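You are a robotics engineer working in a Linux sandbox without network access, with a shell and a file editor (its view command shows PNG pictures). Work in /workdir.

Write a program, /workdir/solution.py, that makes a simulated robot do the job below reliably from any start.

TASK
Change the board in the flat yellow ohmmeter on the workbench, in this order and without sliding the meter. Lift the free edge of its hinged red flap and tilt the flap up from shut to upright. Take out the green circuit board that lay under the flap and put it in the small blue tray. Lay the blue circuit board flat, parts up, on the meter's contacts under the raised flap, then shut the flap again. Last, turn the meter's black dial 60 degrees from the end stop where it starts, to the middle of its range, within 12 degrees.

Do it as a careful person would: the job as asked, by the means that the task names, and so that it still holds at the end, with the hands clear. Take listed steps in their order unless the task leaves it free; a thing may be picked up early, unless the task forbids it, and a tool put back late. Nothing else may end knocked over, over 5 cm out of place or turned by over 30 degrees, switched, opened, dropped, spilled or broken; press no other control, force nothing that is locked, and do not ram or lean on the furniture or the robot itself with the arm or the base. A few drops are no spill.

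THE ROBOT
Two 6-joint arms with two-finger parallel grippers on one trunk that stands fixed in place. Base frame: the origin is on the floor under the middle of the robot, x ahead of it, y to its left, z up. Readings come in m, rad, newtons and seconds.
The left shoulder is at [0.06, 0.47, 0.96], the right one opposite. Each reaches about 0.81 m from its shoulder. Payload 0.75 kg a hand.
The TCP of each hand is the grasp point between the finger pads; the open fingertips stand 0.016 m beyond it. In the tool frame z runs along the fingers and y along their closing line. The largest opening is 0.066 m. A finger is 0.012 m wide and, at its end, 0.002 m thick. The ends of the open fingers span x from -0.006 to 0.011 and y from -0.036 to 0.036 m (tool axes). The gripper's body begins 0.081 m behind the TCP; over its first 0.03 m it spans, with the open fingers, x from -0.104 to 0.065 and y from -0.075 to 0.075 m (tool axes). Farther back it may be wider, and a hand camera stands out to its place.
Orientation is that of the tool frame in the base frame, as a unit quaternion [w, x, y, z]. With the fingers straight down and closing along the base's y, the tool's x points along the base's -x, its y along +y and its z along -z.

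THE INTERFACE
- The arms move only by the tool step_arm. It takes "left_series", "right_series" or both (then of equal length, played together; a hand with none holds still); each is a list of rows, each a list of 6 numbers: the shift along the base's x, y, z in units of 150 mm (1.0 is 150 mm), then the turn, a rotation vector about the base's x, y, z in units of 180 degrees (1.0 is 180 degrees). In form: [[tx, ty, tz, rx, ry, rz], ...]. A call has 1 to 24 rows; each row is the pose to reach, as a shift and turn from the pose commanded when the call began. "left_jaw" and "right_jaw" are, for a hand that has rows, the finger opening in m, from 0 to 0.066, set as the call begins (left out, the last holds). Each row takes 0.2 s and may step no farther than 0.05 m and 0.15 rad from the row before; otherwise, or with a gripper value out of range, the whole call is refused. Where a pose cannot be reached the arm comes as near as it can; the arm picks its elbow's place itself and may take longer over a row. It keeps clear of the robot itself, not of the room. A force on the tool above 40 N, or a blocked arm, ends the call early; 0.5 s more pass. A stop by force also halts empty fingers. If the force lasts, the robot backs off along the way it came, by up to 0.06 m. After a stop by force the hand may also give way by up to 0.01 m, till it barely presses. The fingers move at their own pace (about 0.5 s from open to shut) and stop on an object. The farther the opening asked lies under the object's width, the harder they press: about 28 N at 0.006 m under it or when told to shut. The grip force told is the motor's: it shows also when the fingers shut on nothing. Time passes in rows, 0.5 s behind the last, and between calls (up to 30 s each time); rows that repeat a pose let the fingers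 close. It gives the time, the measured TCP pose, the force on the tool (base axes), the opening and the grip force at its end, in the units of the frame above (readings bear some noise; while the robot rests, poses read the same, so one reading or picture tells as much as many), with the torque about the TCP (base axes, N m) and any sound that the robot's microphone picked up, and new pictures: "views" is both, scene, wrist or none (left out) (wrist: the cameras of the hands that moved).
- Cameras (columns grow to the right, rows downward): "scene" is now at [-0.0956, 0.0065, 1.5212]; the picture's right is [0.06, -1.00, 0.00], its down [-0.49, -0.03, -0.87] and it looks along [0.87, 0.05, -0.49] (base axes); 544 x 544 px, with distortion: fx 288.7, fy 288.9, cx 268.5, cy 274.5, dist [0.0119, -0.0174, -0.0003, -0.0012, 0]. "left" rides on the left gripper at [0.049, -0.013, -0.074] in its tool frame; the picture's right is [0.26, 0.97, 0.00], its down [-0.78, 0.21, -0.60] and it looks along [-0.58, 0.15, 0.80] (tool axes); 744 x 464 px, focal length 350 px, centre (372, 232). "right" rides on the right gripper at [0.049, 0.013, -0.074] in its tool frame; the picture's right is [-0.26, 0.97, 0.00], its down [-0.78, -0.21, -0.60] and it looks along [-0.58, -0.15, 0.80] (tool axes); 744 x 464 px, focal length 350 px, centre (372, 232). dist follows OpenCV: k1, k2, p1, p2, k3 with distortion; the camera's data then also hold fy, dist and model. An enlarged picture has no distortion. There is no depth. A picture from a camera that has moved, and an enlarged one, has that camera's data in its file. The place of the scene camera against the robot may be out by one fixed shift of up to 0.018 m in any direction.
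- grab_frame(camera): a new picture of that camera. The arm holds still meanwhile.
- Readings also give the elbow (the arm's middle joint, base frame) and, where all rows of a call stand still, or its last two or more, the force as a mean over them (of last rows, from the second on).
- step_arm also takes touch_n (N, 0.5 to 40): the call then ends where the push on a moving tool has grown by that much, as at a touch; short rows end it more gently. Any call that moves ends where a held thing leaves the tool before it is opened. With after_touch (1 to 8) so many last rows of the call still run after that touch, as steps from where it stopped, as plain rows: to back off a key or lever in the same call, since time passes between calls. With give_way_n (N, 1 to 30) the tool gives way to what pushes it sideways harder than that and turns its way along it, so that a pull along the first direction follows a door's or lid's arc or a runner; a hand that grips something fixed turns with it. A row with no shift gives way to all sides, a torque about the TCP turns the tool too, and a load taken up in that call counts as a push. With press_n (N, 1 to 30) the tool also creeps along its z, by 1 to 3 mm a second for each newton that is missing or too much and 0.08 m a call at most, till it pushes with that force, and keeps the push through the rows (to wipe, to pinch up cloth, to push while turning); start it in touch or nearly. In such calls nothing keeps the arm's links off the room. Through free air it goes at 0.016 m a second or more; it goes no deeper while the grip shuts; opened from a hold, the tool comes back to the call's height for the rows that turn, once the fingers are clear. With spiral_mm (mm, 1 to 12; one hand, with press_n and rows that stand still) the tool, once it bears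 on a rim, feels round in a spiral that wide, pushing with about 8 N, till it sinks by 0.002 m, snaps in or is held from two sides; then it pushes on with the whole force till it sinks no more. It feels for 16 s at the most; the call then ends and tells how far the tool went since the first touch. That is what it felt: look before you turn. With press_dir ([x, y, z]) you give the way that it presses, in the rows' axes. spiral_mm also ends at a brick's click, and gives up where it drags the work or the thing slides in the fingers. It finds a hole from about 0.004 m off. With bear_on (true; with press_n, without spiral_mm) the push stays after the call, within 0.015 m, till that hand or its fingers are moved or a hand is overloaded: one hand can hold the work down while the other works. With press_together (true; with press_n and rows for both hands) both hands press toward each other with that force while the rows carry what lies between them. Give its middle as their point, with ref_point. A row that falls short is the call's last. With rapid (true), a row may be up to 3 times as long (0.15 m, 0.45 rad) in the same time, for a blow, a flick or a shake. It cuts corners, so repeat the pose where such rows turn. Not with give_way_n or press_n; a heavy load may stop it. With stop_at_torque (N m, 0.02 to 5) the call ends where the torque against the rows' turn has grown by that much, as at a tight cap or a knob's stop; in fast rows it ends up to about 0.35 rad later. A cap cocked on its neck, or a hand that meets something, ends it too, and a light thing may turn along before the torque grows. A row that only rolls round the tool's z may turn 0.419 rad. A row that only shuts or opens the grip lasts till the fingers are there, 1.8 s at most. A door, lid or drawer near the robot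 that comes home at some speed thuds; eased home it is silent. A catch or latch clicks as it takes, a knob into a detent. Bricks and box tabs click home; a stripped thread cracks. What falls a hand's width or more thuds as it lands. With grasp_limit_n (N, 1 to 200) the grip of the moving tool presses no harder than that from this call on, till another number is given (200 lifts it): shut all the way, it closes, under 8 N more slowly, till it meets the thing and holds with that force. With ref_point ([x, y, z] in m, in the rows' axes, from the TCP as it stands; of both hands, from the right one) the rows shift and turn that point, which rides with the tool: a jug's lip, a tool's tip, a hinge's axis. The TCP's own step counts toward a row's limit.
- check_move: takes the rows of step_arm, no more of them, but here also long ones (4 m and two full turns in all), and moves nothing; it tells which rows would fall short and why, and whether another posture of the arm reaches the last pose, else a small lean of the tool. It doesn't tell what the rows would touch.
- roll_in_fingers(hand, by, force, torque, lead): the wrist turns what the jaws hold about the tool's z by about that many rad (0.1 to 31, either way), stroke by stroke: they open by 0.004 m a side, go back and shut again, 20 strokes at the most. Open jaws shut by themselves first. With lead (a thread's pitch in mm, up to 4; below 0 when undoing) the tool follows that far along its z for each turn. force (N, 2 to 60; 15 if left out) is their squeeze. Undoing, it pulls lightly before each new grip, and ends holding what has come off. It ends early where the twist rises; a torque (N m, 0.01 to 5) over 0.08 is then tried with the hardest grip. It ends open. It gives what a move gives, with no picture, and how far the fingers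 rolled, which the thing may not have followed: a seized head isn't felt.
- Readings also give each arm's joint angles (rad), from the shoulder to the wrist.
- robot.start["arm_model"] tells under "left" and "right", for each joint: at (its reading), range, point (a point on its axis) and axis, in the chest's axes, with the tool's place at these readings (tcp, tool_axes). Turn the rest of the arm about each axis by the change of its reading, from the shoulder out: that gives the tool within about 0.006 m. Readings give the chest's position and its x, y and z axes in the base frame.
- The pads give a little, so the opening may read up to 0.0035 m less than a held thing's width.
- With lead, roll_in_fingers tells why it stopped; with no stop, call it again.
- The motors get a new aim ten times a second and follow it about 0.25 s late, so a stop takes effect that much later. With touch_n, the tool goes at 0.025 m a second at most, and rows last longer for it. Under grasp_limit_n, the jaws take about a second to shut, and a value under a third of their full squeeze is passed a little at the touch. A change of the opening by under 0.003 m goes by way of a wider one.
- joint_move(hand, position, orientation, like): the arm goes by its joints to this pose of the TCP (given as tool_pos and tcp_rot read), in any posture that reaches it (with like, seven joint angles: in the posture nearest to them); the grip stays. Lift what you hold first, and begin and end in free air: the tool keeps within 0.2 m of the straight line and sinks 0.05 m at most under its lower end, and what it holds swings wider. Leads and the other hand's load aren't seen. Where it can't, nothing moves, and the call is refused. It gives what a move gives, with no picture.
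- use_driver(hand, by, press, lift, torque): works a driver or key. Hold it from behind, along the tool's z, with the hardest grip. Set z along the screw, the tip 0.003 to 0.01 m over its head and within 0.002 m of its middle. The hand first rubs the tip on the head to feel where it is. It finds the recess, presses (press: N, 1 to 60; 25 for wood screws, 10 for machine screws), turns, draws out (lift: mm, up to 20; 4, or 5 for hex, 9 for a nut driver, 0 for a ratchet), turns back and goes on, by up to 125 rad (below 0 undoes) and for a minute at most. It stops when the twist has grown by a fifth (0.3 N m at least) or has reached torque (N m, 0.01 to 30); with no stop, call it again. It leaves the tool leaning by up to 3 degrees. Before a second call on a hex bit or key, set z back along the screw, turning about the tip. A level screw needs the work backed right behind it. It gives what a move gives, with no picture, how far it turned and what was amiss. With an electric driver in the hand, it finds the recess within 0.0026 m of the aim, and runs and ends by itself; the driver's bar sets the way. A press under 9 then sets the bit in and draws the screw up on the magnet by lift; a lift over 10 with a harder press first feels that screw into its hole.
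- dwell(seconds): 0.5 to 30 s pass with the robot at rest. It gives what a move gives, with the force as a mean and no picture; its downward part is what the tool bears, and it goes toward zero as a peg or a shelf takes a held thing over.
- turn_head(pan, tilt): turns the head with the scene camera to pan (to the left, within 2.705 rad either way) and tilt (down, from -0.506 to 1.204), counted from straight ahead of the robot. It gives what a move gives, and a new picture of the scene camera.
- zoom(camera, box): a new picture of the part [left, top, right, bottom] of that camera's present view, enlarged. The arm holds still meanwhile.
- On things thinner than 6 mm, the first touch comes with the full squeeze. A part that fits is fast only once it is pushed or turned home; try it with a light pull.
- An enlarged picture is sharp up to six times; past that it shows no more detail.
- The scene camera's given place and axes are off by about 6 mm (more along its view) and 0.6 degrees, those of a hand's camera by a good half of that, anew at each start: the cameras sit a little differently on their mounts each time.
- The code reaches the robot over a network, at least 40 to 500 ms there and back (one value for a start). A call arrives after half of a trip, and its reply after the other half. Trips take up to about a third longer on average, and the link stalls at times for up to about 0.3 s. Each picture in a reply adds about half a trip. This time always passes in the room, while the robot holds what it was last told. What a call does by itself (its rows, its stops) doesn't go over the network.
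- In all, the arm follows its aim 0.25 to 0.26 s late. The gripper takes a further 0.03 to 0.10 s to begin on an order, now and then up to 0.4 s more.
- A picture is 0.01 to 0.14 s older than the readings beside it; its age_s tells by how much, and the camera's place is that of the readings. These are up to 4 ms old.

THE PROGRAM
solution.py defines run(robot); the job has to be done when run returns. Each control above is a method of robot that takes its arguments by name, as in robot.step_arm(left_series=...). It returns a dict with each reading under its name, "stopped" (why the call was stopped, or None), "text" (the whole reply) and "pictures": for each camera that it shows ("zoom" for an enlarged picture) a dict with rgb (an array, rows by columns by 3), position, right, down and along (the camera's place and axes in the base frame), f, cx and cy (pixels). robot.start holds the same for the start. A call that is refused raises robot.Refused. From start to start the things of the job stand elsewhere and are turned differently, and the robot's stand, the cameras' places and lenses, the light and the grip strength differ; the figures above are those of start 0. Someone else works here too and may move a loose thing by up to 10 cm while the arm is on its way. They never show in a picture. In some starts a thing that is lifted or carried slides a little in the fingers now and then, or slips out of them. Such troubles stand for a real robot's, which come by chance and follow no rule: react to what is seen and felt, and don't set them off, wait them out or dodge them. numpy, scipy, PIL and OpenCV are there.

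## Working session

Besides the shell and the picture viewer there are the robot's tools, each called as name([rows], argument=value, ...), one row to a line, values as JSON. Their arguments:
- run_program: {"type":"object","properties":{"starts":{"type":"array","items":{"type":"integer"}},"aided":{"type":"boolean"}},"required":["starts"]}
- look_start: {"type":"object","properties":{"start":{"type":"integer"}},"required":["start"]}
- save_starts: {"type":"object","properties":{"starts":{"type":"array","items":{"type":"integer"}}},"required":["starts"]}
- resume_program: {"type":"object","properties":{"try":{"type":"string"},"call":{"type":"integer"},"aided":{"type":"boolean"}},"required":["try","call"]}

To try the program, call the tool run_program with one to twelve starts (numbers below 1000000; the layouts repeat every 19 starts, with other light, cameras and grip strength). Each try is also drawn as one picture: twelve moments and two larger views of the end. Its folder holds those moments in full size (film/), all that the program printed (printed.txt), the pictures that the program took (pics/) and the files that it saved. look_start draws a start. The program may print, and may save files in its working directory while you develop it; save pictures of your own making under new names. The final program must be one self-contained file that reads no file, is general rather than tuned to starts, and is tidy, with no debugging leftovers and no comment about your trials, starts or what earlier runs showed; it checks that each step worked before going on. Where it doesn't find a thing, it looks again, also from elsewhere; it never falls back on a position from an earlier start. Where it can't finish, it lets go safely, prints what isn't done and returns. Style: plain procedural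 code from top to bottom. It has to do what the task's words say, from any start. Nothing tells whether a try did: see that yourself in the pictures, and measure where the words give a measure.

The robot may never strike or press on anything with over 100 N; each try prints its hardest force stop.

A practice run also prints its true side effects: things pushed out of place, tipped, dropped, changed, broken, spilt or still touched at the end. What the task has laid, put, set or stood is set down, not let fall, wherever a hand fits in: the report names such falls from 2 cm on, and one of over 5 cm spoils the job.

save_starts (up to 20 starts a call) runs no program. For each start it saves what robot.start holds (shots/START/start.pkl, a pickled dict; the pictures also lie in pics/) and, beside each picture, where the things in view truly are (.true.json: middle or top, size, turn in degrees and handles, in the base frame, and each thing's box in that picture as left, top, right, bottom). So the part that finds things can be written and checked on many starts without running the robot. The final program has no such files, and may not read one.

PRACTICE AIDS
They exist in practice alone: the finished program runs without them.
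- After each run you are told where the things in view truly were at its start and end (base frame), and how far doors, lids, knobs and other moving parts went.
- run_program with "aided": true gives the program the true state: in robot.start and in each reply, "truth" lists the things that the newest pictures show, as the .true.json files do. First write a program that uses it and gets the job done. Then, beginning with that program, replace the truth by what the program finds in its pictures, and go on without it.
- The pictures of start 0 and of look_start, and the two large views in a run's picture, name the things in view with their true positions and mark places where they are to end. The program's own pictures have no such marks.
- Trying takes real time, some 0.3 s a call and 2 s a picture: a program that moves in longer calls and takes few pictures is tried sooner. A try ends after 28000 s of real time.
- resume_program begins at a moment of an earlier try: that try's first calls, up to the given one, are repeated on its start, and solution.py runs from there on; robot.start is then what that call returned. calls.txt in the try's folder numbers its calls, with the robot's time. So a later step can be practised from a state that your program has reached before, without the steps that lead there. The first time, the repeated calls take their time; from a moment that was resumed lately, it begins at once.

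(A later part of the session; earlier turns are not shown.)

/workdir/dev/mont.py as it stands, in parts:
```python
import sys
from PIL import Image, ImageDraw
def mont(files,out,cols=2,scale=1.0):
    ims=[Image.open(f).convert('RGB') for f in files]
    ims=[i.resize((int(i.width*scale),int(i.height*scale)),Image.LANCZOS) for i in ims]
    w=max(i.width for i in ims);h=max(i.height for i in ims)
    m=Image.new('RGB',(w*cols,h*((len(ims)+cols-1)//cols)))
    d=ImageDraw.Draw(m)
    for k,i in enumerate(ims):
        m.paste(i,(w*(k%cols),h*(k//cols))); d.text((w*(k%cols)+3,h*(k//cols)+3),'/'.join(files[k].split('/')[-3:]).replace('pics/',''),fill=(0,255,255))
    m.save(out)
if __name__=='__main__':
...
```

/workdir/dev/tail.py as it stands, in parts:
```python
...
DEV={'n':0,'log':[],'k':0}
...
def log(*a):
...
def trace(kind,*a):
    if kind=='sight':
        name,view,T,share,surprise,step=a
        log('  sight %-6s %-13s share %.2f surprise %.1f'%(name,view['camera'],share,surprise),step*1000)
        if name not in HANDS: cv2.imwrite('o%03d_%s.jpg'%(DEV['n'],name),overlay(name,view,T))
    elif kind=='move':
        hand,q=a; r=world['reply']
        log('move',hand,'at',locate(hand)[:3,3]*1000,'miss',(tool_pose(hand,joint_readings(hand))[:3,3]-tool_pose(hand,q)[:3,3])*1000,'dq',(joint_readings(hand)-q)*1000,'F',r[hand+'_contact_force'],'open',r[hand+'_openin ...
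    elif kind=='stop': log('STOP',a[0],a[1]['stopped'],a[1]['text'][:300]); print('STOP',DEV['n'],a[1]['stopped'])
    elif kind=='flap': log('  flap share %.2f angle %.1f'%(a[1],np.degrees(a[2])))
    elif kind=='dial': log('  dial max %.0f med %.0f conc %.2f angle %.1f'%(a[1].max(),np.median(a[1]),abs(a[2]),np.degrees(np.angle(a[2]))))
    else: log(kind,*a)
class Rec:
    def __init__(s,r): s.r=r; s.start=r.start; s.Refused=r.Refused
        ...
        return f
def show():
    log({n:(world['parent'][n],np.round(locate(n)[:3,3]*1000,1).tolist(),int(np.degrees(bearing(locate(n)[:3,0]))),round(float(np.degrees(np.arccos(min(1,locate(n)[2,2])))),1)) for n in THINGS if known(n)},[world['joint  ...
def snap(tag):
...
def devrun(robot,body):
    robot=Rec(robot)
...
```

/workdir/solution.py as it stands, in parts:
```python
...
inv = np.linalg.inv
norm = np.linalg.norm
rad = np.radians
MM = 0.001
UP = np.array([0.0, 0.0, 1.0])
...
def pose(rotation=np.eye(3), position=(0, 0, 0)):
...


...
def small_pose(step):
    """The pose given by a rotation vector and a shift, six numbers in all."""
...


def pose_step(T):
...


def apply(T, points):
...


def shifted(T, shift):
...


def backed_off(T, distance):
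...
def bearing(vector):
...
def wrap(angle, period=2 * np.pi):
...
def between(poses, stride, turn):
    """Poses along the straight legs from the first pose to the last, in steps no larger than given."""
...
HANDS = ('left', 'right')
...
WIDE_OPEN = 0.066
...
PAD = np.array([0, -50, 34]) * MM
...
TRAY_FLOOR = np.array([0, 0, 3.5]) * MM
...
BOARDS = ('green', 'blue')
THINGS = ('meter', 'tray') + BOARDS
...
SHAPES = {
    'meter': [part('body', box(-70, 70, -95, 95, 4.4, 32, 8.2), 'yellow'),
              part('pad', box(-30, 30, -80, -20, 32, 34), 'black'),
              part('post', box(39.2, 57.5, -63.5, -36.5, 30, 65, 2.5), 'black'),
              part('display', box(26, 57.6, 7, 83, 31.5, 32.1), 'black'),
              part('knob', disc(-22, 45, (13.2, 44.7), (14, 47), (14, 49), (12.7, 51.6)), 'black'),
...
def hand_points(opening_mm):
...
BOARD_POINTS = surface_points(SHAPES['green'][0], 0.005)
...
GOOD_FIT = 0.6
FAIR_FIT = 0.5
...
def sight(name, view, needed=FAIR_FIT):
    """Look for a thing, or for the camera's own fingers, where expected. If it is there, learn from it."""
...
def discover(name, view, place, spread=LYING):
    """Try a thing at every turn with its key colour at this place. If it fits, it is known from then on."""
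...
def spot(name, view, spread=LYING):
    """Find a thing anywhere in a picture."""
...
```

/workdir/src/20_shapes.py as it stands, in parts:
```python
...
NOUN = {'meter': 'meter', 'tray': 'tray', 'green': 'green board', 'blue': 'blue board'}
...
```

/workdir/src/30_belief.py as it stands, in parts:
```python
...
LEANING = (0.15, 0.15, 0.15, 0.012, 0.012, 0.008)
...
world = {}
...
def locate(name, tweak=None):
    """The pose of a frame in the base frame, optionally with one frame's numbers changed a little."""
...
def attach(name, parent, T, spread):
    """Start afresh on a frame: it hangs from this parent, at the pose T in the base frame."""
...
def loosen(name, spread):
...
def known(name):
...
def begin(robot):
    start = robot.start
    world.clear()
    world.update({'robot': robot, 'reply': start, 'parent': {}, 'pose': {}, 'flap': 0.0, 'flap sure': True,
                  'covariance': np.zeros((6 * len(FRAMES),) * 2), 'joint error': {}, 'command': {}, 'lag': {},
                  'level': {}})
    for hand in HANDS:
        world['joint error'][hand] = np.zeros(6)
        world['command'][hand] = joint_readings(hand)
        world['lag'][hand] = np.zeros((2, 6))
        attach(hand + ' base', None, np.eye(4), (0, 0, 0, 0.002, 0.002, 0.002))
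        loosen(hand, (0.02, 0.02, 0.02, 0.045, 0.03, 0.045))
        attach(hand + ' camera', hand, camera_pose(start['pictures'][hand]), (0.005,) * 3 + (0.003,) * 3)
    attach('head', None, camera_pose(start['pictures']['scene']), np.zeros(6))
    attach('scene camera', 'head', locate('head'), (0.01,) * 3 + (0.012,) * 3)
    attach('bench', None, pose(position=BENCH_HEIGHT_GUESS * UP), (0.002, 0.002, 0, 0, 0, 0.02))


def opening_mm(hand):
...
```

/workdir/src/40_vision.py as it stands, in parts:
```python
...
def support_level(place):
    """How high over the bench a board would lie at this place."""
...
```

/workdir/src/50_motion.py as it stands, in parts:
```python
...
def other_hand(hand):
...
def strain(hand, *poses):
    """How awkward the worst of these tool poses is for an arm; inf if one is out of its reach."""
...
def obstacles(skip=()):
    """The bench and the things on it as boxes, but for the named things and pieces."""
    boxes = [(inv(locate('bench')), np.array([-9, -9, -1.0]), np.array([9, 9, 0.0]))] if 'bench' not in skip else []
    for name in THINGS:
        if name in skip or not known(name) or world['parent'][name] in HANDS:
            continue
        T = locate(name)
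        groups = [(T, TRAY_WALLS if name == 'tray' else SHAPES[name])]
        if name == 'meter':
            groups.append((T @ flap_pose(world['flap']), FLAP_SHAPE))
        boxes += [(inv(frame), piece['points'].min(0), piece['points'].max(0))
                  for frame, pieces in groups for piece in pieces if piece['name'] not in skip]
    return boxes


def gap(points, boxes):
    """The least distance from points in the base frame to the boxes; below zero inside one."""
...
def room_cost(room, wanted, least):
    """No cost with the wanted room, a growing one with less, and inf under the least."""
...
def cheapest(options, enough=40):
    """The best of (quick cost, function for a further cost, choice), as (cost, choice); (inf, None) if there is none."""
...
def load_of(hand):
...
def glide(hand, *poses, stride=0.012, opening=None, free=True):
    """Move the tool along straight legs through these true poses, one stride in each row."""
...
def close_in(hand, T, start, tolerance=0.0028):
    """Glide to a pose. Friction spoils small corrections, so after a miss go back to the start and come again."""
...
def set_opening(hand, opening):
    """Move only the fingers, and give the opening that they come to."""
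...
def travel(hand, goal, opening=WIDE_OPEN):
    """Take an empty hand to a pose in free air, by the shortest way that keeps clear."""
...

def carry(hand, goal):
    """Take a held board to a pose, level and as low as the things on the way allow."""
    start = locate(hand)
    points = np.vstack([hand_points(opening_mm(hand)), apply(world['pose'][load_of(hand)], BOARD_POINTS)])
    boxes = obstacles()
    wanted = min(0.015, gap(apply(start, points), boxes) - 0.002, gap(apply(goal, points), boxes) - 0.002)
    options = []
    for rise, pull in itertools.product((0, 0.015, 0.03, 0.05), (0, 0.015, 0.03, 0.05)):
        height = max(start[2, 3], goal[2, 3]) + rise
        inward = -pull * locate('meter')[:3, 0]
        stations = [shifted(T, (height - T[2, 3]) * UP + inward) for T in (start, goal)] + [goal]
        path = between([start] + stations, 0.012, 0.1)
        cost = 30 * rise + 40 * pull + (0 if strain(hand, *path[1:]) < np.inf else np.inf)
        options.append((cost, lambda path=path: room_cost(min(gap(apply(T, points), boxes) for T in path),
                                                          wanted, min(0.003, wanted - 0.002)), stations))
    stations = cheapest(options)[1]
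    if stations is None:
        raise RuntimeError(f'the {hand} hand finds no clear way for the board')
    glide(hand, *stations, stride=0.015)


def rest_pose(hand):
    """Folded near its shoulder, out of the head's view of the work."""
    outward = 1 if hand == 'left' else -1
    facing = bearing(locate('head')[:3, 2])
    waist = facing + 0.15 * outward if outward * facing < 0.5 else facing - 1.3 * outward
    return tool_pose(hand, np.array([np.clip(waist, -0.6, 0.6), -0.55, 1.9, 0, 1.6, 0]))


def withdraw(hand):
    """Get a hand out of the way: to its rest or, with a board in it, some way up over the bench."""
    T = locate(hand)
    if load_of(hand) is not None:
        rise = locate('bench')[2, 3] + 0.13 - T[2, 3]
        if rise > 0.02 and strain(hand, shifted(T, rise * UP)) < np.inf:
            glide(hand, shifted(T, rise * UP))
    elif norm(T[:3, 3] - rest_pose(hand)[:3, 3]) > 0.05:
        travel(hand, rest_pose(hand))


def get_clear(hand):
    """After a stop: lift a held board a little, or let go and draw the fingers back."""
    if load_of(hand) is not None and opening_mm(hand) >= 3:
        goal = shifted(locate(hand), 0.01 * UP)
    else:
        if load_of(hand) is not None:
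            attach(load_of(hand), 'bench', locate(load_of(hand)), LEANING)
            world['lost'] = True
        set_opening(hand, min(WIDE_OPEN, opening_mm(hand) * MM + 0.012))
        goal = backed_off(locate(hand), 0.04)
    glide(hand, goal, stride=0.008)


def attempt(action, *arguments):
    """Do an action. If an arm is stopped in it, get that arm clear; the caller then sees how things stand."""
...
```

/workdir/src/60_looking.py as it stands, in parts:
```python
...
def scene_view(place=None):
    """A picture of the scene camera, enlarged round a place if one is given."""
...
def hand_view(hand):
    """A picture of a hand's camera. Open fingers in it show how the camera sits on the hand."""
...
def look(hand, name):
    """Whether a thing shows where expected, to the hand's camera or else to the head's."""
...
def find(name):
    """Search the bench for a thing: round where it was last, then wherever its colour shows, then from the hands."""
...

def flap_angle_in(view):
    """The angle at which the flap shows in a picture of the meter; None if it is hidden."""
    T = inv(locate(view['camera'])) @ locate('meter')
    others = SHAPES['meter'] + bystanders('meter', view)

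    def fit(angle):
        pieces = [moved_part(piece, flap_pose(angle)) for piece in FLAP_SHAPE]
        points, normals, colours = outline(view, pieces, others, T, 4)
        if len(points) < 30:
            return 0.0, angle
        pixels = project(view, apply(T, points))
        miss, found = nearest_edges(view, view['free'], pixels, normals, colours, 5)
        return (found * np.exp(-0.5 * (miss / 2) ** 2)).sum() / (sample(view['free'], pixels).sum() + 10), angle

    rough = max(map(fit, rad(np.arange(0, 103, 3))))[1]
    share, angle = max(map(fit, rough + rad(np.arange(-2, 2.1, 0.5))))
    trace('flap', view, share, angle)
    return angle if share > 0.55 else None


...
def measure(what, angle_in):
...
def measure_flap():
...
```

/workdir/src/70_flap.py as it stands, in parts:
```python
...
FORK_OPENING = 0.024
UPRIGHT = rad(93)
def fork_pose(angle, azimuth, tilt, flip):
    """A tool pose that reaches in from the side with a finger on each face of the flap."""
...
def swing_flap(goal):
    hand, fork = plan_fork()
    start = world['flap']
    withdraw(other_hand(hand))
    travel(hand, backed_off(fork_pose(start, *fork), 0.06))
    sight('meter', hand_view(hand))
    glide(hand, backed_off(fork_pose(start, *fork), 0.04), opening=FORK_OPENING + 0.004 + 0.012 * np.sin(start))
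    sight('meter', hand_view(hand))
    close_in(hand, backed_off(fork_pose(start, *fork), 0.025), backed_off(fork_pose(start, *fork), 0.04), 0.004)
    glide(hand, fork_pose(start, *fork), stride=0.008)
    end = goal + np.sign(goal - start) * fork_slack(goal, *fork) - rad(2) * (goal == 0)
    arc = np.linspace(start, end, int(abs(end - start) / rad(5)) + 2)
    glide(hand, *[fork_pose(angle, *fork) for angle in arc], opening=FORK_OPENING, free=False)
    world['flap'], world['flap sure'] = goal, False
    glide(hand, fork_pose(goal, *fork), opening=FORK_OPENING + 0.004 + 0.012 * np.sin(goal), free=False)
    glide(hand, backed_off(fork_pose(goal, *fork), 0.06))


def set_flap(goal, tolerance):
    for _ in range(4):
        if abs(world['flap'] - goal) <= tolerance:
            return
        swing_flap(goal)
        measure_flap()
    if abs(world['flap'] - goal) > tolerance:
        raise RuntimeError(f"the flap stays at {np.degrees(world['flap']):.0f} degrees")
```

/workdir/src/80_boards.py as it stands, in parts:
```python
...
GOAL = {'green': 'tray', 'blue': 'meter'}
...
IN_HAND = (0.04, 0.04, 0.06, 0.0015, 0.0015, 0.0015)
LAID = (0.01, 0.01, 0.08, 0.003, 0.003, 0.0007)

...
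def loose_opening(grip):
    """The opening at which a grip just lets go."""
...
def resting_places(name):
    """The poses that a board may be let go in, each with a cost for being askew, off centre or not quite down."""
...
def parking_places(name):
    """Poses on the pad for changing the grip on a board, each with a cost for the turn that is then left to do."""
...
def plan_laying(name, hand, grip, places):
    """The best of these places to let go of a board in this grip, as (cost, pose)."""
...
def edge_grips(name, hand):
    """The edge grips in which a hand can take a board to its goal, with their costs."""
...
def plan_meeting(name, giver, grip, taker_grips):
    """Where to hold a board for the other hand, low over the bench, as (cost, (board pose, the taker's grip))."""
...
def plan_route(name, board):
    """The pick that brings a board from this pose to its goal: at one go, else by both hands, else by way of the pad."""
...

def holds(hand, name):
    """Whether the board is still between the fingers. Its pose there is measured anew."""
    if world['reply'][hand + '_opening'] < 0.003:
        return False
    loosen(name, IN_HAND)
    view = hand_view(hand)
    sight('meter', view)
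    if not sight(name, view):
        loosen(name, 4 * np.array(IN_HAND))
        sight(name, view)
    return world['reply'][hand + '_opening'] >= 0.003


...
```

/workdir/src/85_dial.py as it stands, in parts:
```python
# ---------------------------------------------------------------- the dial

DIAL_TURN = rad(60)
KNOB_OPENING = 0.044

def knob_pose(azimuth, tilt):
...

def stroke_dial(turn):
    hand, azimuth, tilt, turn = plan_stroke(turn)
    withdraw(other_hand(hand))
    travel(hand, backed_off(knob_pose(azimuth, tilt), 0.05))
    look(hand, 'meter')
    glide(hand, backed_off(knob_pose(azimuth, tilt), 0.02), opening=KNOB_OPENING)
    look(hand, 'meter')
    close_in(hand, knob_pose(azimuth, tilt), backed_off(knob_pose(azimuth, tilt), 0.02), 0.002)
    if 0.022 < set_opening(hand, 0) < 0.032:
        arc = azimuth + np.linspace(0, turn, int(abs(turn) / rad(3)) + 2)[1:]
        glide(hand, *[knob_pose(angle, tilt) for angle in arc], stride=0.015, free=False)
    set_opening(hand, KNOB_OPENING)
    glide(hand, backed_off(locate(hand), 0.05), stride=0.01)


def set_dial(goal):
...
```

```bash
cd /workdir && python3 - <<'E'
p='src/80_boards.py'; s=open(p).read()
a=s.index("def holds(")
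s=s[:a]+'''def take(hand, name, grip):
    attach(name, hand, locate(name), IN_HAND)
    world['level'] = grip[2, :3]
    world['lost'].discard(name)


def turned_in_hand(board, turn):
    return pose(position=GRIP_POINT) @ small_pose(np.r_[turn, 0, 0, 0]) @ pose(position=-GRIP_POINT) @ board


def grip_of(name):
    """The tool's pose on a held board. A sag does not count, since the board rights itself as it is set down."""
    board = world['pose'][name]
    axis = np.cross(board[:3, 2], world['level'])
    return inv(turned_in_hand(board, axis / (norm(axis) + 1e-9) * np.arctan2(norm(axis), board[:3, 2] @ world['level'])))


def holds(hand, name):
    """Whether the board is still between the fingers. How it sits there is measured anew."""
    view = hand_view(hand)
    if opening_mm(hand) < 3:
        return False
    loosen(name, IN_HAND)
    sight('meter', view)
    if not sight(name, view, GOOD_FIT):
        board = inv(grip_of(name))
        guesses = [locate(hand) @ turned_in_hand(turned_in_hand(board, yaw * world['level']), (0, sag, 0))
                   for yaw in rad(np.arange(-30, 31, 10)) for sag in rad(np.arange(-48, 49, 8))]
        discover(name, view, hand, guesses, 1.5 * np.array(IN_HAND), FAIR_FIT)
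        sight(name, scene_view(locate(name)[:3, 3]), GOOD_FIT)
    return True


def sits_firm(hand, name):
    before = world['pose'][name]
    return holds(hand, name) and norm(pose_step(inv(before) @ world['pose'][name])[:3]) < rad(6)


def make_room(hand, place):
    if norm(locate(hand)[:3, 3] - place) < 0.2:
        withdraw(hand)


def pick(name, hand, grip):
    world['lost'].add(name)
    withdraw(other_hand(hand))
    travel(hand, backed_off(locate(name) @ grip, 0.05))
    if not look(hand, name):
        return
    glide(hand, backed_off(locate(name) @ grip, 0.015), opening=loose_opening(grip))
    if look(hand, name):
        close_in(hand, locate(name) @ grip, backed_off(locate(name) @ grip, 0.015))
        if 0.003 < set_opening(hand, 0) < 0.01:
            take(hand, name, grip)
            glide(hand, shifted(locate(hand), 0.012 * UP), stride=0.004)
            return
        set_opening(hand, loose_opening(grip))
    glide(hand, backed_off(locate(hand), 0.05))


def hand_over(name, giver, board, taken):
    taker = other_hand(giver)
    make_room(taker, board[:3, 3])
    carry(giver, board @ inv(world['pose'][name]))
    if not sits_firm(giver, name):
        return
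    travel(taker, backed_off(locate(name) @ taken, 0.06))
    if not sits_firm(giver, name) or not look(taker, name):
        return
    glide(taker, backed_off(locate(name) @ taken, 0.025), stride=0.008)
    if look(taker, name):
        close_in(taker, locate(name) @ taken, backed_off(locate(name) @ taken, 0.025))
        if 0.044 < set_opening(taker, 0) < 0.054:
            take(taker, name, taken)
            set_opening(giver, 0.022)
            glide(giver, backed_off(locate(giver), 0.06), stride=0.008)
            return
        set_opening(taker, WIDE_OPEN)
    glide(taker, backed_off(locate(taker), 0.05))


def lay(name, hand, board, support):
    """Set the held board down at this pose on its support, let go and back away."""
    local = inv(locate(support)) @ board
    floor = (TRAY_FLOOR if support == 'tray' else PAD)[2]
    sag = -apply(grip_of(name) @ world['pose'][name], BOARD_POINTS)[:, 2].min()
    hover = sag + (0.042 - local[2, 3] if support == 'tray' else 0.02)

    def target(height):
        return shifted(locate(support) @ local @ grip_of(name), height * UP)

    make_room(other_hand(hand), board[:3, 3])
    carry(hand, target(hover))
    if not sits_firm(hand, name):
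        return
    if not any([sight(support, view) for view in (scene_view(board[:3, 3]), hand_view(hand))]):
        world['lost'].add(support)
        return
    glide(hand, target(hover - 0.005), target(0.007), stride=0.005)
    glide(hand, target(0), stride=0.003, free=False)
    set_opening(hand, loose_opening(grip_of(name)))
    attach(name, support, shifted(locate(support) @ local, (floor - local[2, 3]) * UP), LAID)
    world['lost'].add(name)
    glide(hand, backed_off(locate(hand), 0.05), stride=0.008)
    if look(hand, name):
        world['lost'].discard(name)


def in_place(name, slack=1.0):
    board = inv(locate(GOAL[name])) @ locate(name)
    if name == 'green':
        return (np.abs(apply(board, SHAPES[name][0]['points'])) < (0.055, 0.05, 0.02)).all()
    centred = (np.abs(board[:3, 3] - PAD) < slack * np.array([0.005, 0.005, 0.003])).all()
    return centred and abs(board[0, 0]) < slack * 0.14 and board[2, 2] > 0.995


def advance(name):
    """Do what comes next for a board that is not yet in place."""
    hand = world['parent'][name]
    trace('state', name, hand)
    if hand not in HANDS:
        plan = plan_route(name, locate(name))[1]
        if plan is None:
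            raise RuntimeError(f'the {NOUN[name]} is out of reach')
        pick(name, *plan)
    elif not holds(hand, name):
        get_clear(hand)
    elif (board := plan_laying(name, hand, grip_of(name), resting_places(name))[1]) is not None:
        lay(name, hand, board, GOAL[name])
    elif (meeting := plan_meeting(name, hand, inv(world['pose'][name]), edge_grips(name, other_hand(hand)))[1]) is not None:
        hand_over(name, hand, *meeting)
    elif (board := plan_laying(name, hand, grip_of(name), parking_places(name))[1]) is not None:
        lay(name, hand, board, 'meter')
    else:
        raise RuntimeError(f'the {NOUN[name]} has no way on')


def move_board(name):
    for turn in range(24):
        attempt(find_lost)
        if not world['lost'] and world['parent'][name] not in HANDS and in_place(name, 1 + turn / 24):
            return
        attempt(advance, name)
    raise RuntimeError(f'the {NOUN[name]} does not get into place')


'''
s=s.replace("LAID = (","GRIP_POINT = np.array([6, 0, 13]) * MM\nLAID = (")
open(p,'w').write(s)

p='src/30_belief.py'; s=open(p).read()
s=s.replace("'level': {}})","'lost': set()})")
open(p,'w').write(s)

p='src/50_motion.py'; s=open(p).read()
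s=s.replace("            world['lost'] = True\n","")
s=s.replace("""        if load_of(hand) is not None:
            attach(load_of(hand)""","""        if load_of(hand) is not None:
            world['lost'].add(load_of(hand))
            attach(load_of(hand)""")
s=s.replace("if name in skip or not known(name) or world['parent'][name] in HANDS:","if name in skip or not known(name):")
a=s.index("def carry("); b=s.index("def rest_pose(")
s=s[:a]+'''def carry(hand, goal):
    """Take a held board to a pose, as low as the things on the way allow."""
    start = locate(hand)
    points = np.vstack([hand_points(opening_mm(hand)), apply(world['pose'][load_of(hand)], BOARD_POINTS)])
    boxes = obstacles(skip=(load_of(hand),))

    def room(*poses):
        return min(gap(apply(T, points), boxes) for T in [poses[0]] + between(poses, 0.008, 0.1))

    def further(first, second):
        if strain(hand, *between([start, first, second, goal], 0.012, 0.1)[1:]) == np.inf:
            return np.inf
        if any(room(end, station) < min(0.005, room(end) - 0.002) for end, station in ((start, first), (goal, second))):
            return np.inf
        return room_cost(room(first, second), 0.016, 0.005)

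    options = []
    for rise, pull in itertools.product((0, 0.008, 0.016, 0.03, 0.05), (0, 0.015, 0.03, 0.05)):
        height = max(start[2, 3], goal[2, 3]) + rise
        stations = [shifted(T, (height - T[2, 3]) * UP - pull * locate('meter')[:3, 0]) for T in (start, goal)]
        options.append((40 * rise + 30 * pull, functools.partial(further, *stations), stations))
    stations = cheapest(options)[1]
    if stations is None:
        raise RuntimeError(f'the {hand} hand finds no clear way for the board')
    glide(hand, *stations, goal, stride=0.015)


'''+s[b:]
open(p,'w').write(s)

p='src/60_looking.py'; s=open(p).read()
s=s.replace('''def flap_angle_in(''','''def find_lost():
    for name in THINGS:
        if name in world['lost']:
            find(name)
            world['lost'].discard(name)


def flap_angle_in(''')
open(p,'w').write(s)

p='src/70_flap.py'; s=open(p).read()
s=s.replace("""    sight('meter', hand_view(hand))
    glide(hand, backed_off(fork_pose(start, *fork), 0.04), opening=FORK_OPENING + 0.004 + 0.012 * np.sin(start))
    sight('meter', hand_view(hand))
""","""    if not look(hand, 'meter'):
        return
    glide(hand, backed_off(fork_pose(start, *fork), 0.04), opening=FORK_OPENING + 0.004 + 0.012 * np.sin(start))
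    if not look(hand, 'meter'):
        return
""")
a=s.index("def set_flap(")
s=s[:a]+'''def set_flap(goal, tolerance):
    for swings in range(6):
        if abs(measure_flap() - goal) <= tolerance:
            return
        if swings < 5:
            attempt(swing_flap, goal)
    raise RuntimeError(f"the flap stays at {np.degrees(world['flap']):.0f} degrees")


'''
open(p,'w').write(s)

p='src/85_dial.py'; s=open(p).read()
s=s.replace("""    look(hand, 'meter')
    glide(hand, backed_off(knob_pose(azimuth, tilt), 0.02), opening=KNOB_OPENING)
    look(hand, 'meter')
""","""    if not look(hand, 'meter'):
        return
    glide(hand, backed_off(knob_pose(azimuth, tilt), 0.02), opening=KNOB_OPENING)
    if not look(hand, 'meter'):
        return
""").replace("            stroke_dial(turn)","            attempt(stroke_dial, turn)")
s=s.replace("DIAL_TURN = rad(60)\n","DIAL_MIDDLE = 0.0\n").replace("""# ---------------------------------------------------------------- the dial
""","""# ---------------------------------------------------------------- the dial
# Its mark sweeps from 60 degrees left of the meter's x axis to 60 degrees right of it.
""")
open(p,'w').write(s)

p='src/90_run.py'; s=open(p).read()
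s+='''

def check_all():
    """Draw both hands back and look the finished work over."""
    for hand in HANDS:
        attempt(withdraw, hand)
    if measure_flap() > rad(4):
        raise RuntimeError('the flap is not shut')
    if abs(wrap(measure('dial', dial_angle_in) - DIAL_MIDDLE)) > rad(10):
        raise RuntimeError('the dial is off the middle')
    for name in BOARDS:
        view = scene_view(locate(name)[:3, 3])
        if not (sight(name, view) or spot(name, view)) or not in_place(name, 2):
            raise RuntimeError(f'the {NOUN[name]} does not show in its place')


def let_go(hand):
    """Set down what a hand still holds where it is, and draw the hand back."""
    name = load_of(hand)
    if name is not None and opening_mm(hand) >= 3:
        height = locate(name)[2, 3] - locate('bench')[2, 3] - support_level(locate(name)[:3, 3])
        glide(hand, shifted(locate(hand), -height * UP), stride=0.004, free=False)
        attach(name, 'bench', locate(name), LEANING)
    if name is not None or opening_mm(hand) < 60:
        get_clear(hand)
    withdraw(hand)


def run(robot):
    steps = [('find the things', survey),
             ('raise the flap', lambda: set_flap(UPRIGHT, rad(7))),
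             ('put the green board in the tray', lambda: move_board('green')),
             ('lay the blue board on the contacts', lambda: move_board('blue')),
             ('shut the flap', lambda: set_flap(0.0, rad(2.5))),
             ('turn the dial', lambda: set_dial(DIAL_MIDDLE)),
             ('confirm the result', check_all)]
    begin(robot)
    for number, (_, step) in enumerate(steps):
        try:
            step()
            trace('done', number)
        except (RuntimeError, InterruptedError, robot.Refused) as trouble:
            print(f"Stopped: {trouble}. Not done: {', '.join(words for words, _ in steps[number:])}.")
            break
    else:
        print('The board is changed and the dial is set.')
        return
    for hand in HANDS:
        try:
            attempt(let_go, hand)
        except (RuntimeError, robot.Refused) as trouble:
            print(f'The {hand} hand could not be drawn back: {trouble}.')
'''
open(p,'w').write(s)
p='dev/tail.py'; s=open(p).read()
s=s.replace("    else: log(kind,*a)\n","    elif kind=='done': snap('step%d'%a[0])\n    else: log(kind,*a)\n")
s=s.replace("def show():\n    log({n:(world['parent'][n],np.round(locate(n)[:3,3]*1000,1).tolist(),int(np.degrees(bearing(locate(n)[:3,0]))),round(float(np.degrees(np.arccos(min(1,locate(n)[2,2])))),1)) for n in THINGS if known(n)},[world['joint error'][h]*1000 for h in HANDS])",
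"def show():\n    log(*['%s@%s %s y%d t%d'%(n,world['parent'][n],np.round(locate(n)[:3,3]*1000).astype(int),np.degrees(bearing(locate(n)[:3,0])),np.degrees(np.arccos(min(1,locate(n)[2,2])))) for n in THINGS if known(n)])")
s=s.replace("cv2.imwrite('o%03d_%s.jpg'%(DEV['n'],name),","cv2.imwrite('o%03d_%s_%s.jpg'%(DEV['n'],name,view['camera'][0]),")
open(p,'w').write(s)
E
cat > dev/full.py <<'E'
body=run
def run(robot): devrun(robot,body)
E
python3 dev/build.py dev/tail.py dev/full.py && python3 -m pyflakes solution.py 2>/dev/null | head; python3 -c "
import runpy; runpy.run_path('solution.py')"; df -h /workdir | tail -1; du -sh runs/009_start0
```

```text
/dev/vda        252G  1.9G   80G   3% /
110M	runs/009_start0
```

run_program(starts=[1,2,15,18])

```text
start 1: the program ran to its end; ended at 135 s after 62 calls; force stops 5, the hardest at 40 N; side effects: none; picture: runs/011_start1/film.png
truly, at the start (base frame, m): ohmmeter clamp middle [0.402, 0.518, 0.871], turned to -0.0 degrees (shut 0.0, open 100.0); circuit board middle [0.407, 0.523, 0.84], turned 135.0 degrees; parts tray middle [0.183, 0.733, 0.812], turned 48.0 degrees; circuit board middle [0.579, 0.518, 0.806], turned -72.0 degrees; ohmmeter contacts top [0.407, 0.523, 0.834], turned -45.0 degrees; ohmmeter range dial middle [0.325, 0.575, 0.846], turned to -0.0 degrees (shut 0.0, open 120.0); ohmmeter middle [0.372, 0.559, 0.833], turned -45.0 degrees; battery middle [0.515, 0.39, 0.807], turned -135.0 degrees
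truly, at the end (base frame, m): ohmmeter clamp middle [0.445, 0.561, 0.926], turned to 94.1 degrees (shut 0.0, open 100.0); circuit board middle [0.183, 0.735, 0.81], turned -125.0 degrees; parts tray middle [0.183, 0.733, 0.812], turned 48.0 degrees; circuit board middle [0.579, 0.518, 0.806], turned -72.0 degrees; ohmmeter contacts top [0.407, 0.523, 0.834], turned -45.0 degrees; ohmmeter range dial middle [0.325, 0.575, 0.846], turned to 0.0 degrees (shut 0.0, open 120.0); pillar drill chuck guard middle [0.495, 0.744, 0.966], turned to -0.0 degrees (shut 0.0, open 120.0); pillar drill chuck middle [0.523, 0.778, 0.957], turned to 0.0 degrees (shut 0.0, open 360.0); pillar drill quill middle [0.523, 0.778, 1.038], slid to -0.0 (shut 0.0, open 0.06); pillar drill feed lever middle [0.57, 0.749, 1.15], turned to -0.0 degrees (shut 0.0, open 90.0); ohmmeter middle [0.372, 0.559, 0.833], turned -45.0 degrees; disc sander disc middle [0.285, 1.034, 0.9], turned to -0.0 degrees (shut 0.0, open 360.0); printed bracket middle [0.156, 0.863, 0.819], turned 175.0 degrees; pillar drill cord middle [0.714, 0.887, 0.901]; solder wire dispenser middle [0.67, 0.599, 0.806], turned -45.0 degrees; printed bracket middle [0.085, 0.933, 0.819], turned 145.0 degrees
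truly, parts that move: ohmmeter clamp turns from 0 (shut) to 100 (open) degrees: -0 at the start, -0 to 94.1 on the way, 94.1 at the end; ohmmeter range dial turns from 0 (shut) to 120 (open) degrees: -0 at the start, -0 to -0 on the way, 0 at the end; pillar drill chuck guard turns from 0 (shut) to 120 (open) degrees: 0 at the start, 0 to 0 on the way, -0 at the end; pillar drill chuck turns from 0 (shut) to 360 (open) degrees: 0 at the start, 0 to 0 on the way, 0 at the end; workshop bench third drawer slides from 0 (shut) to 330 (open) mm: 0 at the start, 0 to 0 on the way, 0 at the end; soldering station temperature dial turns from 0 (shut) to 180 (open) degrees: 0 at the start, 0 to 0 on the way, 0 at the end; pillar drill quill slides from 0 (shut) to 60 (open) mm: -0 at the start, -0 to -0 on the way, -0 at the end; soldering station switch turns from 0 (shut) to 50 (open) degrees: -0 at the start, -0 to -0 on the way, -0 at the end
STOP 46 stopped in row 5 (left hand): the force on the tool passed its limit at 40 N (the readings are from after the stop); the commanded pose is now the measured one
STOP 51 stopped in row 9 (left hand): the force on the tool passed its limit at 40 N (the readings are from after the stop); the commanded pose is now the measured one
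STOP 54 stopped in row 6 (left hand): the force on the tool passed its limit at 40 N (the readings are from after the stop); the commanded pose is now the measured one
STOP 57 stopped in row 5 (left hand): the force on the tool passed its limit at 40 N (the readings are from after the stop); the commanded pose is now the measured one
Stopped: the left arm is stuck. Not done: lay the blue board on the contacts, shut the flap, turn the dial, confirm the result.
STOP 59 stopped in row 5 (left hand): the force on the tool passed its limit at 40 N (the readings are from after the stop); the commanded pose is now the measured one
calls 62 cpu 42

start 2: the program ran to its end; ended at 282 s after 107 calls; force stops 0; side effects: none; picture: runs/011_start2/film.png
truly, at the start (base frame, m): ohmmeter clamp middle [0.6, -0.063, 0.871], turned to -0.0 degrees (shut 0.0, open 100.0); circuit board middle [0.608, -0.063, 0.84], turned 90.0 degrees; parts tray middle [0.664, 0.188, 0.812], turned -152.0 degrees; circuit board middle [0.696, -0.166, 0.806], turned -24.0 degrees; ohmmeter contacts top [0.608, -0.063, 0.834], turned -90.0 degrees; ohmmeter range dial middle [0.586, 0.032, 0.846], turned to -0.0 degrees (shut 0.0, open 120.0); ohmmeter middle [0.608, -0.013, 0.833], turned -90.0 degrees
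truly, at the end (base frame, m): ohmmeter clamp middle [0.599, -0.063, 0.871], turned to -0.0 degrees (shut 0.0, open 100.0); circuit board middle [0.663, 0.176, 0.81], turned 119.0 degrees; parts tray middle [0.663, 0.188, 0.812], turned -152.0 degrees; circuit board middle [0.602, -0.065, 0.84], turned -88.0 degrees; ohmmeter contacts top [0.607, -0.062, 0.834], turned -89.0 degrees; ohmmeter range dial middle [0.583, 0.032, 0.846], turned to 62.9 degrees (shut 0.0, open 120.0); hand brush middle [0.615, -0.68, 0.839], turned 93.0 degrees
truly, parts that move: ohmmeter clamp turns from 0 (shut) to 100 (open) degrees: -0 at the start, -0 to 92.6 on the way, -0 at the end; ohmmeter range dial turns from 0 (shut) to 120 (open) degrees: -0 at the start, -0 to 62.9 on the way, 62.9 at the end; pillar drill chuck guard turns from 0 (shut) to 120 (open) degrees: 0 at the start, 0 to 0 on the way, 0 at the end; pillar drill chuck turns from 0 (shut) to 360 (open) degrees: 0 at the start, 0 to 0 on the way, 0 at the end; pillar drill quill slides from 0 (shut) to 60 (open) mm: -0 at the start, -0 to -0 on the way, -0 at the end; workshop bench third drawer slides from 0 (shut) to 330 (open) mm: 0 at the start, 0 to 0 on the way, 0 at the end; soldering station temperature dial turns from 0 (shut) to 180 (open) degrees: 0 at the start, 0 to 0 on the way, 0 at the end; soldering station switch turns from 0 (shut) to 50 (open) degrees: -0 at the start, -0 to -0 on the way, -0 at the end
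The board is changed and the dial is set.
calls 107 cpu 104

start 15: the program ran to its end; ended at 483 s after 99 calls; force stops 0; side effects: none; picture: runs/011_start15/film.png
truly, at the start (base frame, m): ohmmeter clamp middle [0.6, -0.185, 0.871], turned to -0.0 degrees (shut 0.0, open 100.0); circuit board middle [0.608, -0.185, 0.84], turned 90.0 degrees; parts tray middle [0.677, 0.149, 0.812], turned -174.0 degrees; circuit board middle [0.725, -0.268, 0.806], turned -86.0 degrees; ohmmeter range dial middle [0.586, -0.09, 0.846], turned to -0.0 degrees (shut 0.0, open 120.0); battery middle [0.59, -0.354, 0.807], turned -180.0 degrees; ohmmeter middle [0.608, -0.135, 0.833], turned -90.0 degrees
truly, at the end (base frame, m): ohmmeter clamp middle [0.66, -0.185, 0.926], turned to 92.4 degrees (shut 0.0, open 100.0); circuit board middle [0.678, 0.149, 0.81], turned -173.0 degrees; parts tray middle [0.677, 0.149, 0.812], turned -174.0 degrees; circuit board middle [0.725, -0.268, 0.806], turned -86.0 degrees; ohmmeter contacts top [0.608, -0.185, 0.834], turned -90.0 degrees; ohmmeter range dial middle [0.586, -0.09, 0.846], turned to 0.0 degrees (shut 0.0, open 120.0)
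truly, parts that move: ohmmeter clamp turns from 0 (shut) to 100 (open) degrees: -0 at the start, -0 to 92.4 on the way, 92.4 at the end; ohmmeter range dial turns from 0 (shut) to 120 (open) degrees: -0 at the start, -0 to -0 on the way, 0 at the end; disc sander switch turns from 0 (shut) to 50 (open) degrees: -0 at the start, -0 to -0 on the way, -0 at the end; disc sander disc turns from 0 (shut) to 360 (open) degrees: -0 at the start, -0 to -0 on the way, -0 at the end; workshop bench second drawer slides from 0 (shut) to 330 (open) mm: 0 at the start, 0 to 0 on the way, 0 at the end; pillar drill chuck guard turns from 0 (shut) to 120 (open) degrees: 0 at the start, 0 to 0 on the way, 0 at the end; pillar drill chuck turns from 0 (shut) to 360 (open) degrees: 0 at the start, 0 to 0 on the way, 0 at the end; pillar drill quill slides from 0 (shut) to 60 (open) mm: -0 at the start, -0 to -0 on the way, -0 at the end
Stopped: the blue board is out of reach. Not done: lay the blue board on the contacts, shut the flap, turn the dial, confirm the result.
calls 99 cpu 541

start 18: the program ran to its end; ended at 321 s after 151 calls; force stops 0; side effects: none; picture: runs/011_start18/film.png
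truly, at the start (base frame, m): ohmmeter clamp middle [0.66, -0.16, 0.871], turned to -0.0 degrees (shut 0.0, open 100.0); circuit board middle [0.668, -0.16, 0.84], turned 90.0 degrees; parts tray middle [0.685, 0.185, 0.812], turned 25.0 degrees; circuit board middle [0.642, -0.261, 0.806], turned 103.0 degrees; ohmmeter range dial middle [0.646, -0.065, 0.846], turned to -0.0 degrees (shut 0.0, open 120.0); ohmmeter middle [0.668, -0.11, 0.833], turned -90.0 degrees
truly, at the end (base frame, m): ohmmeter clamp middle [0.659, -0.16, 0.871], turned to -0.0 degrees (shut 0.0, open 100.0); circuit board middle [0.686, 0.181, 0.81], turned 115.0 degrees; parts tray middle [0.685, 0.185, 0.812], turned 25.0 degrees; circuit board middle [0.665, -0.161, 0.84], turned 90.0 degrees; ohmmeter range dial middle [0.645, -0.065, 0.846], turned to 56.2 degrees (shut 0.0, open 120.0); hand brush middle [0.615, -0.68, 0.839], turned 93.0 degrees
truly, parts that move: ohmmeter clamp turns from 0 (shut) to 100 (open) degrees: -0 at the start, -0 to 93.4 on the way, -0 at the end; ohmmeter range dial turns from 0 (shut) to 120 (open) degrees: -0 at the start, -0 to 63.6 on the way, 56.2 at the end; workshop bench third drawer slides from 0 (shut) to 330 (open) mm: 0 at the start, 0 to 0 on the way, 0 at the end; soldering station temperature dial turns from 0 (shut) to 180 (open) degrees: 0 at the start, 0 to 0 on the way, 0 at the end; soldering station switch turns from 0 (shut) to 50 (open) degrees: -0 at the start, -0 to -0 on the way, -0 at the end; pillar drill chuck guard turns from 0 (shut) to 120 (open) degrees: 0 at the start, 0 to 0 on the way, 0 at the end; pillar drill chuck turns from 0 (shut) to 360 (open) degrees: 0 at the start, 0 to 0 on the way, 0 at the end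; pillar drill switch turns from 0 (shut) to 50 (open) degrees: -0 at the start, -0 to -0 on the way, -0 at the end
The board is changed and the dial is set.
calls 151 cpu 55
```

```bash
cd /workdir; dev/lg.sh 011_start1/ 38 2>/dev/null || true; cat > dev/lg.sh <<'E'
#!/bin/bash
# usage: lg.sh rundir [from [to]]
sed -e 's/ dq .* F / F /' -e 's/\[array.*//' -e 's/ camera */ /' -e 's/  */ /g' /workdir/runs/$1/log.txt | awk -v a=${2:-0} -v b=${3:-9999} '{n=substr($1,2)+0} n>=a&&n<=b' | cut -c1-${W:-170}
E
dev/lg.sh 011_start1 36 | grep -v "^\[0\]"; echo; dev/lg.sh 011_start15 58 | head -50
```

```text
[36] move left at [189.6 767.7 861.8] miss [ 0.7 -0.6 0.1] F [-8.1, -11.3, 3.4] open 0.0063
[37] sight meter left share 0.00 surprise 1.0 [-1.7 0.8 -6. -4.9 1.4 0.8]
[37] sight green left share 0.86 surprise 0.4 [ 3.3 12.5 -9. 0.3 -0.1 0.2]
[39] sight tray scene share 0.46 surprise 0.5 [-0.2 -1.6 -2.5 0.3 0. -0.4]
[39] sight tray left share 0.77 surprise 1.2 [ 2.3 -5.1 -0.1 -4.8 1.4 -0.5]
[40] move left at [184.9 764.2 829. ] miss [-2.2 -1.2 0.2] F [2.2, 3.0, 5.5] open 0.0063
[41] move left at [185.8 766. 823.1] miss [-1.2 0.7 1.4] F [-7.5, -11.7, 6.8] open 0.0063
[43] move left at [205.9 786.8 866.4] miss [-0.8 1.6 2.2] F [-2.3, -1.4, -8.6] open 0.0216
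[44] sight meter left share 0.55 surprise 1.9 [ 0.1 2. 8.7 1.5 -2.3 1.7]
[44] sight green left share 0.72 surprise 1.5 [-7.4 -4.7 -2.1 0.8 3.6 0.6]
[44] meter@bench [374 560 797] y44 t0 tray@bench [184 736 796] y47 t0 green@tray [182 739 800] y54 t0 blue@bench [581 519 797] y107 t0
[44] SNAP step2
[44] state blue bench
[46] STOP left stopped in row 5 (left hand): the force on the tool passed its limit at 40 N (the readings are from after the stop); the commanded pose is now the measured
[49] move left at [383.7 776.9 879.3] miss [-0.8 1.3 1.2] F [-14.7, -17.1, -1.3] open 0.0656
[50] sight blue scene share 0.87 surprise 0.4 [ 1.6 -1.1 0.4 0. -0.1 -0.3]
[50] state blue bench
[51] STOP left stopped in row 9 (left hand): the force on the tool passed its limit at 40 N (the readings are from after the stop); the commanded pose is now the measured
[54] STOP left stopped in row 6 (left hand): the force on the tool passed its limit at 40 N (the readings are from after the stop); the commanded pose is now the measured
[57] STOP left stopped in row 5 (left hand): the force on the tool passed its limit at 40 N (the readings are from after the stop); the commanded pose is now the measured
[59] STOP left stopped in row 5 (left hand): the force on the tool passed its limit at 40 N (the readings are from after the stop); the commanded pose is now the measured
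[62] move left at [398.5 767.6 978.8] miss [-0.6 -0.7 0.6] F [-17.7, -17.6, -6.0] open 0.0656

[58] move right at [ 618.6 -206.7 851. ] miss [ 1.4 -0.8 -0.1] F [-17.0, -8.7, 2.9] open 0.022
[60] move right at [ 618.6 -206.5 861.2] miss [-0.5 0.8 -1.8] F [0.1, 0.9, -10.0] open 0.0065
[60] state green right
[61] sight meter right share 0.53 surprise 0.6 [-1.8 -0.3 2. 0. -0.4 0.1]
[61] sight green right share 0.70 surprise 1.0 [-19. 4.9 -1. 1.4 1.2 -0.9]
[62] move right at [607.3 -30.5 873.9] miss [-2.1 -0.7 -2.6] F [-0.8, -1.7, 5.2] open 0.0065
[63] sight meter right share 0.81 surprise 0.7 [-1. -1.6 0.1 -0.8 -0.3 -0.2]
[63] sight green right share 0.57 surprise 1.1 [ 8.2 -22.1 6.3 0.3 -1.2 0.8]
[63] sight green right share 0.71 surprise 3.4 [ -8.7 -6.1 164.5 3.1 -5.7 1.3]
[64] sight green scene share 0.30 surprise 3.0 [ 0.1 -4.8 1.3 -2. -0.6 -0.2]
[65] move left at [559.1 52.7 893.4] miss [2.1 0.4 0.6] F [-8.1, 6.4, 5.5] open 0.0662
[66] sight meter right share 0.84 surprise 2.0 [-0.6 0.5 1.8 0.1 -0.4 -1. ]
[66] sight green right share 0.72 surprise 0.3 [ 2.3 -6.9 2. 0.2 -0.2 -0. ]
[67] sight left left share 0.82 surprise 0.3 [ 0.4 -0.6 0.4 0.1 0. -0.1]
[67] sight meter left share 0.28 surprise 2.3 [ 13.6 -34.1 -26.4 6.6 -12.3 -1.7]
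[67] sight green left share 0.75 surprise 3.3 [60.7 27.2 -1. 5.7 2.2 1.3]
[68] move left at [568.3 26.9 866.6] miss [-1.1 1.1 -2.2] F [-12.5, 9.5, 5.4] open 0.0662
[69] sight left left share 0.83 surprise 0.4 [ 1.3 -0.6 0.6 0. 0. -0. ]
[69] sight meter left share 0.27 surprise 1.2 [2.4 3. 6. 1.5 0.7 0.3]
[69] sight green left share 0.66 surprise 1.4 [ 7.7 1.1 1.7 -0.1 0.9 -0.1]
[70] move left at [579.5 7.7 853.1] miss [ 0.1 -0.1 -0.7] F [-12.5, 10.1, 6.9] open 0.0662
[73] move right at [573.7 -54.3 919. ] miss [ 1.8 -0.7 4.9] F [21.3, 17.8, -2.3] open 0.0215
[73] state green left
[74] sight meter left share 0.55 surprise 1.0 [ 3.5 -4.4 -0.4 -0.5 -0.1 -0.8]
[74] sight green left share 0.60 surprise 0.5 [ -6.9 3.5 -13.6 -0.6 0.3 0.7]
[74] sight green left share 0.60 surprise 2.4 [ -9.5 139.5 -8.9 -0.8 0.3 -1.3]
[75] sight green scene share 0.36 surprise 3.7 [ 1.8 -7.4 12.5 0.3 -2.1 -1.9]
[77] move left at [647.2 149.7 852.6] miss [-0.3 1.7 -1.1] F [-0.6, -1.9, 5.3] open 0.0489
[78] sight meter left share 0.00 surprise 0.0 [0. 0. 0. 0. 0. 0.]
[78] sight green left share 0.63 surprise 0.8 [-0. 8.2 4.4 -1.4 0.1 0. ]
[80] sight tray scene share 0.00 surprise 0.0 [0. 0. 0. 0. 0. 0.]
[80] sight tray left share 0.43 surprise 1.9 [8.2 6.8 5.4 3.9 1.2 0.3]
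[82] move left at [644.9 149.2 924.6] miss [-1.7 -0.7 -4.5] F [0.9, -1.1, -8.4] open 0.0489
[83] move right at [ 271.5 -542.9 1119.1] miss [-0.7 1.1 2.5] F [11.6, -1.0, 5.9] open 0.0657
[85] sight tray scene share 0.65 surprise 1.6 [ -0.1 -1.1 104.1 -10.6 -3.1 0.4]
[85] state green left
[86] sight meter left share 0.00 surprise 0.0 [0. 0. 0. 0. 0. 0.]
[86] sight green left share 0.57 surprise 1.0 [ 2.8 19.5 4.5 -1. 0.3 1. ]
[86] sight green left share 0.58 surprise 0.8 [-6.1 27.6 4. -1.2 0.3 0.9]
[87] sight green scene share 0.00 surprise 0.0 [0. 0. 0. 0. 0. 0.]
[88] move left at [653. 147.7 852.9] miss [ 0.8 -0.2 -0.2] F [2.3, -2.4, 3.6] open 0.0489
[89] sight meter left share 0.00 surprise 0.0 [0. 0. 0. 0. 0. 0.]
[89] sight green left share 0.65 surprise 0.7 [ -3.2 -15.6 -6.8 -0.3 -0.3 -0.7]
[91] sight tray scene share 0.46 surprise 0.8 [-0.2 -0.2 1.6 -0.1 -0.4 -0. ]
[91] sight tray left share 0.77 surprise 2.1 [ 5.9 -15.1 27.7 7.1 6. 6. ]
[92] move left at [652. 148.2 834.1] miss [-0.3 0.6 -0.2] F [-3.3, 0.7, 4.2] open 0.0489
[93] move left at [651.9 149.1 825. ] miss [-0.4 1.5 -2.2] F [-7.3, 5.3, 4.7] open 0.0489
[95] move left at [615. 144. 856.6] miss [ 0.4 0.1 -0.3] F [18.0, -14.1, -8.0] open 0.0556
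[96] sight meter left share 0.00 surprise 0.0 [0. 0. 0. 0. 0. 0.]
[96] sight green left share 0.67 surprise 1.4 [-6.8 0.7 21.8 3.7 0.1 -0.7]
```

```bash
cd /workdir/runs && ls 011_start1/film; python3 ../dev/mont.py /tmp/a.png 3 0.7 011_start1/film/08* 011_start1/film/09* 011_start1/film/11* 011_start15/o080_tray_s.jpg 011_start15/o080_tray_l.jpg 011_start15/o091_tray_s.jpg 011_start15/o091_tray_l.jpg 011_start15/o063_green_r.jpg 011_start1/o039_tray_s.jpg; for s in 1 2 15 18; do echo == $s; ../dev/lg.sh 011_start$s | grep -E "state|flap|dial|STOP|TEXT|sight (green|blue).*(\[ ?-?[0-9]{2,}\.|\. -?[0-9]{3}|[0-9] -?[4-9][0-9]\.|[0-9] -?[0-9]{3}\.)" | tr '\n' ';' | sed 's/sight //g; s/share //g; s/surprise //g'; echo; done
```

```text
00_0s.png
01_4s.png
02_9s.png
03_23s.png
04_37s.png
05_52s.png
06_67s.png
07_80s.png
08_94s.png
09_110s.png
10_120s.png
11_135s.png
== 1
[14] flap 0.87 angle 0.5;[25] flap 0.85 angle 96.0;[25] state green meter;[33] state green left;[44] state blue bench;[46] STOP left stopped in row 5 (left hand): the force on the tool passed its limit at 40 N (the readings are from after the stop); the commanded pose is now the measured;[50] state blue bench;[51] STOP left stopped in row 9 (left hand): the force on the tool passed its limit at 40 N (the readings are from after the stop); the commanded pose is now the measured;[54] STOP left stopped in row 6 (left hand): the force on the tool passed its limit at 40 N (the readings are from after the stop); the commanded pose is now the measured;[57] STOP left stopped in row 5 (left hand): the force on the tool passed its limit at 40 N (the readings are from after the stop); the commanded pose is now the measured;[59] STOP left stopped in row 5 (left hand): the force on the tool passed its limit at 40 N (the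 readings are from after the stop); the commanded pose is now the measured;
== 2
[14] flap 0.85 angle 0.0;[25] flap 0.85 angle 92.5;[25] state green meter;[33] state green right;[34] green right 0.57 4.4 [ -93. -136.9 180.6 0.5 -3.5 -4. ];[34] green right 0.63 2.9 [ -22.7 -32. -182.5 -0.2 4.5 -0.1];[46] state green left;[47] green left 0.67 2.0 [-5.4 44.9 15.7 -3.9 0.1 0.4];[56] state blue bench;[64] state blue right;[65] blue right 0.50 2.4 [ 93.2 18.1 -95.8 -2.5 -0.1 -1.4];[65] blue right 0.61 2.5 [137.7 -10.4 3.4 -2.1 0.8 -0.4];[69] blue right 0.72 2.3 [ 25.4 31. -95.2 -1.3 -1. -1.6];[76] blue right 0.84 1.9 [12.7 -3.8 4.2 -2.5 3.3 -0.3];[77] flap 0.00 angle 104.0;[79] flap 0.87 angle 92.5;[90] flap 0.86 angle 0.0;[91] dial max 179 med 51 conc 1.00 angle 60.0;[102] dial max 170 med 53 conc 1.00 angle -0.1;[104] flap 0.80 angle 0.0;[105] dial max 176 med 53 conc 1.00 angle -0.3;
== 15
[35] blue scene 0.59 1.5 [-213.3 86.3 -3. 0. 0. 0.2];[40] flap 0.83 angle 0.0;[52] flap 0.85 angle 94.0;[52] state green meter;[60] state green right;[61] green right 0.70 1.0 [-19. 4.9 -1. 1.4 1.2 -0.9];[63] green right 0.71 3.4 [ -8.7 -6.1 164.5 3.1 -5.7 1.3];[67] green left 0.75 3.3 [60.7 27.2 -1. 5.7 2.2 1.3];[73] state green left;[74] green left 0.60 2.4 [ -9.5 139.5 -8.9 -0.8 0.3 -1.3];[85] state green left;[96] state blue bench;
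== 18
[12] flap 0.85 angle 0.0;[25] flap 0.85 angle 95.5;[25] state green meter;[33] state green right;[34] green right 0.65 0.7 [-10.1 -1.3 3.7 -1.5 0.2 -0.4];[39] green left 0.66 2.3 [ 20.7 10.9 25. -15. 5.2 4.1];[45] state green left;[55] state blue bench;[63] state blue right;[64] blue right 0.76 1.0 [-22. 11.8 26.3 0.5 1.6 -0.1];[73] blue right 0.86 2.1 [-19.4 3.9 0.5 1.3 -1.4 -0.6];[74] flap 0.81 angle 95.5;[86] flap 0.86 angle 0.5;[87] dial max 197 med 61 conc 1.00 angle 60.5;[98] dial max 24 med 14 conc 0.99 angle -63.4;[101] dial max 195 med 61 conc 1.00 angle 44.1;[112] dial max 24 med 15 conc 0.95 angle -31.3;[115] dial max 199 med 61 conc 1.00 angle 21.9;[128] dial max 25 med 15 conc 0.91 angle -43.1;[131] dial max 204 med 61 conc 1.00 angle -6.7;[147] dial max 212 med 61 conc 1.00 angle 6.1;[148] flap 0.86 angle 0.5;[149] dial max 212 med 61 conc 1.00 angle 5.9;
```

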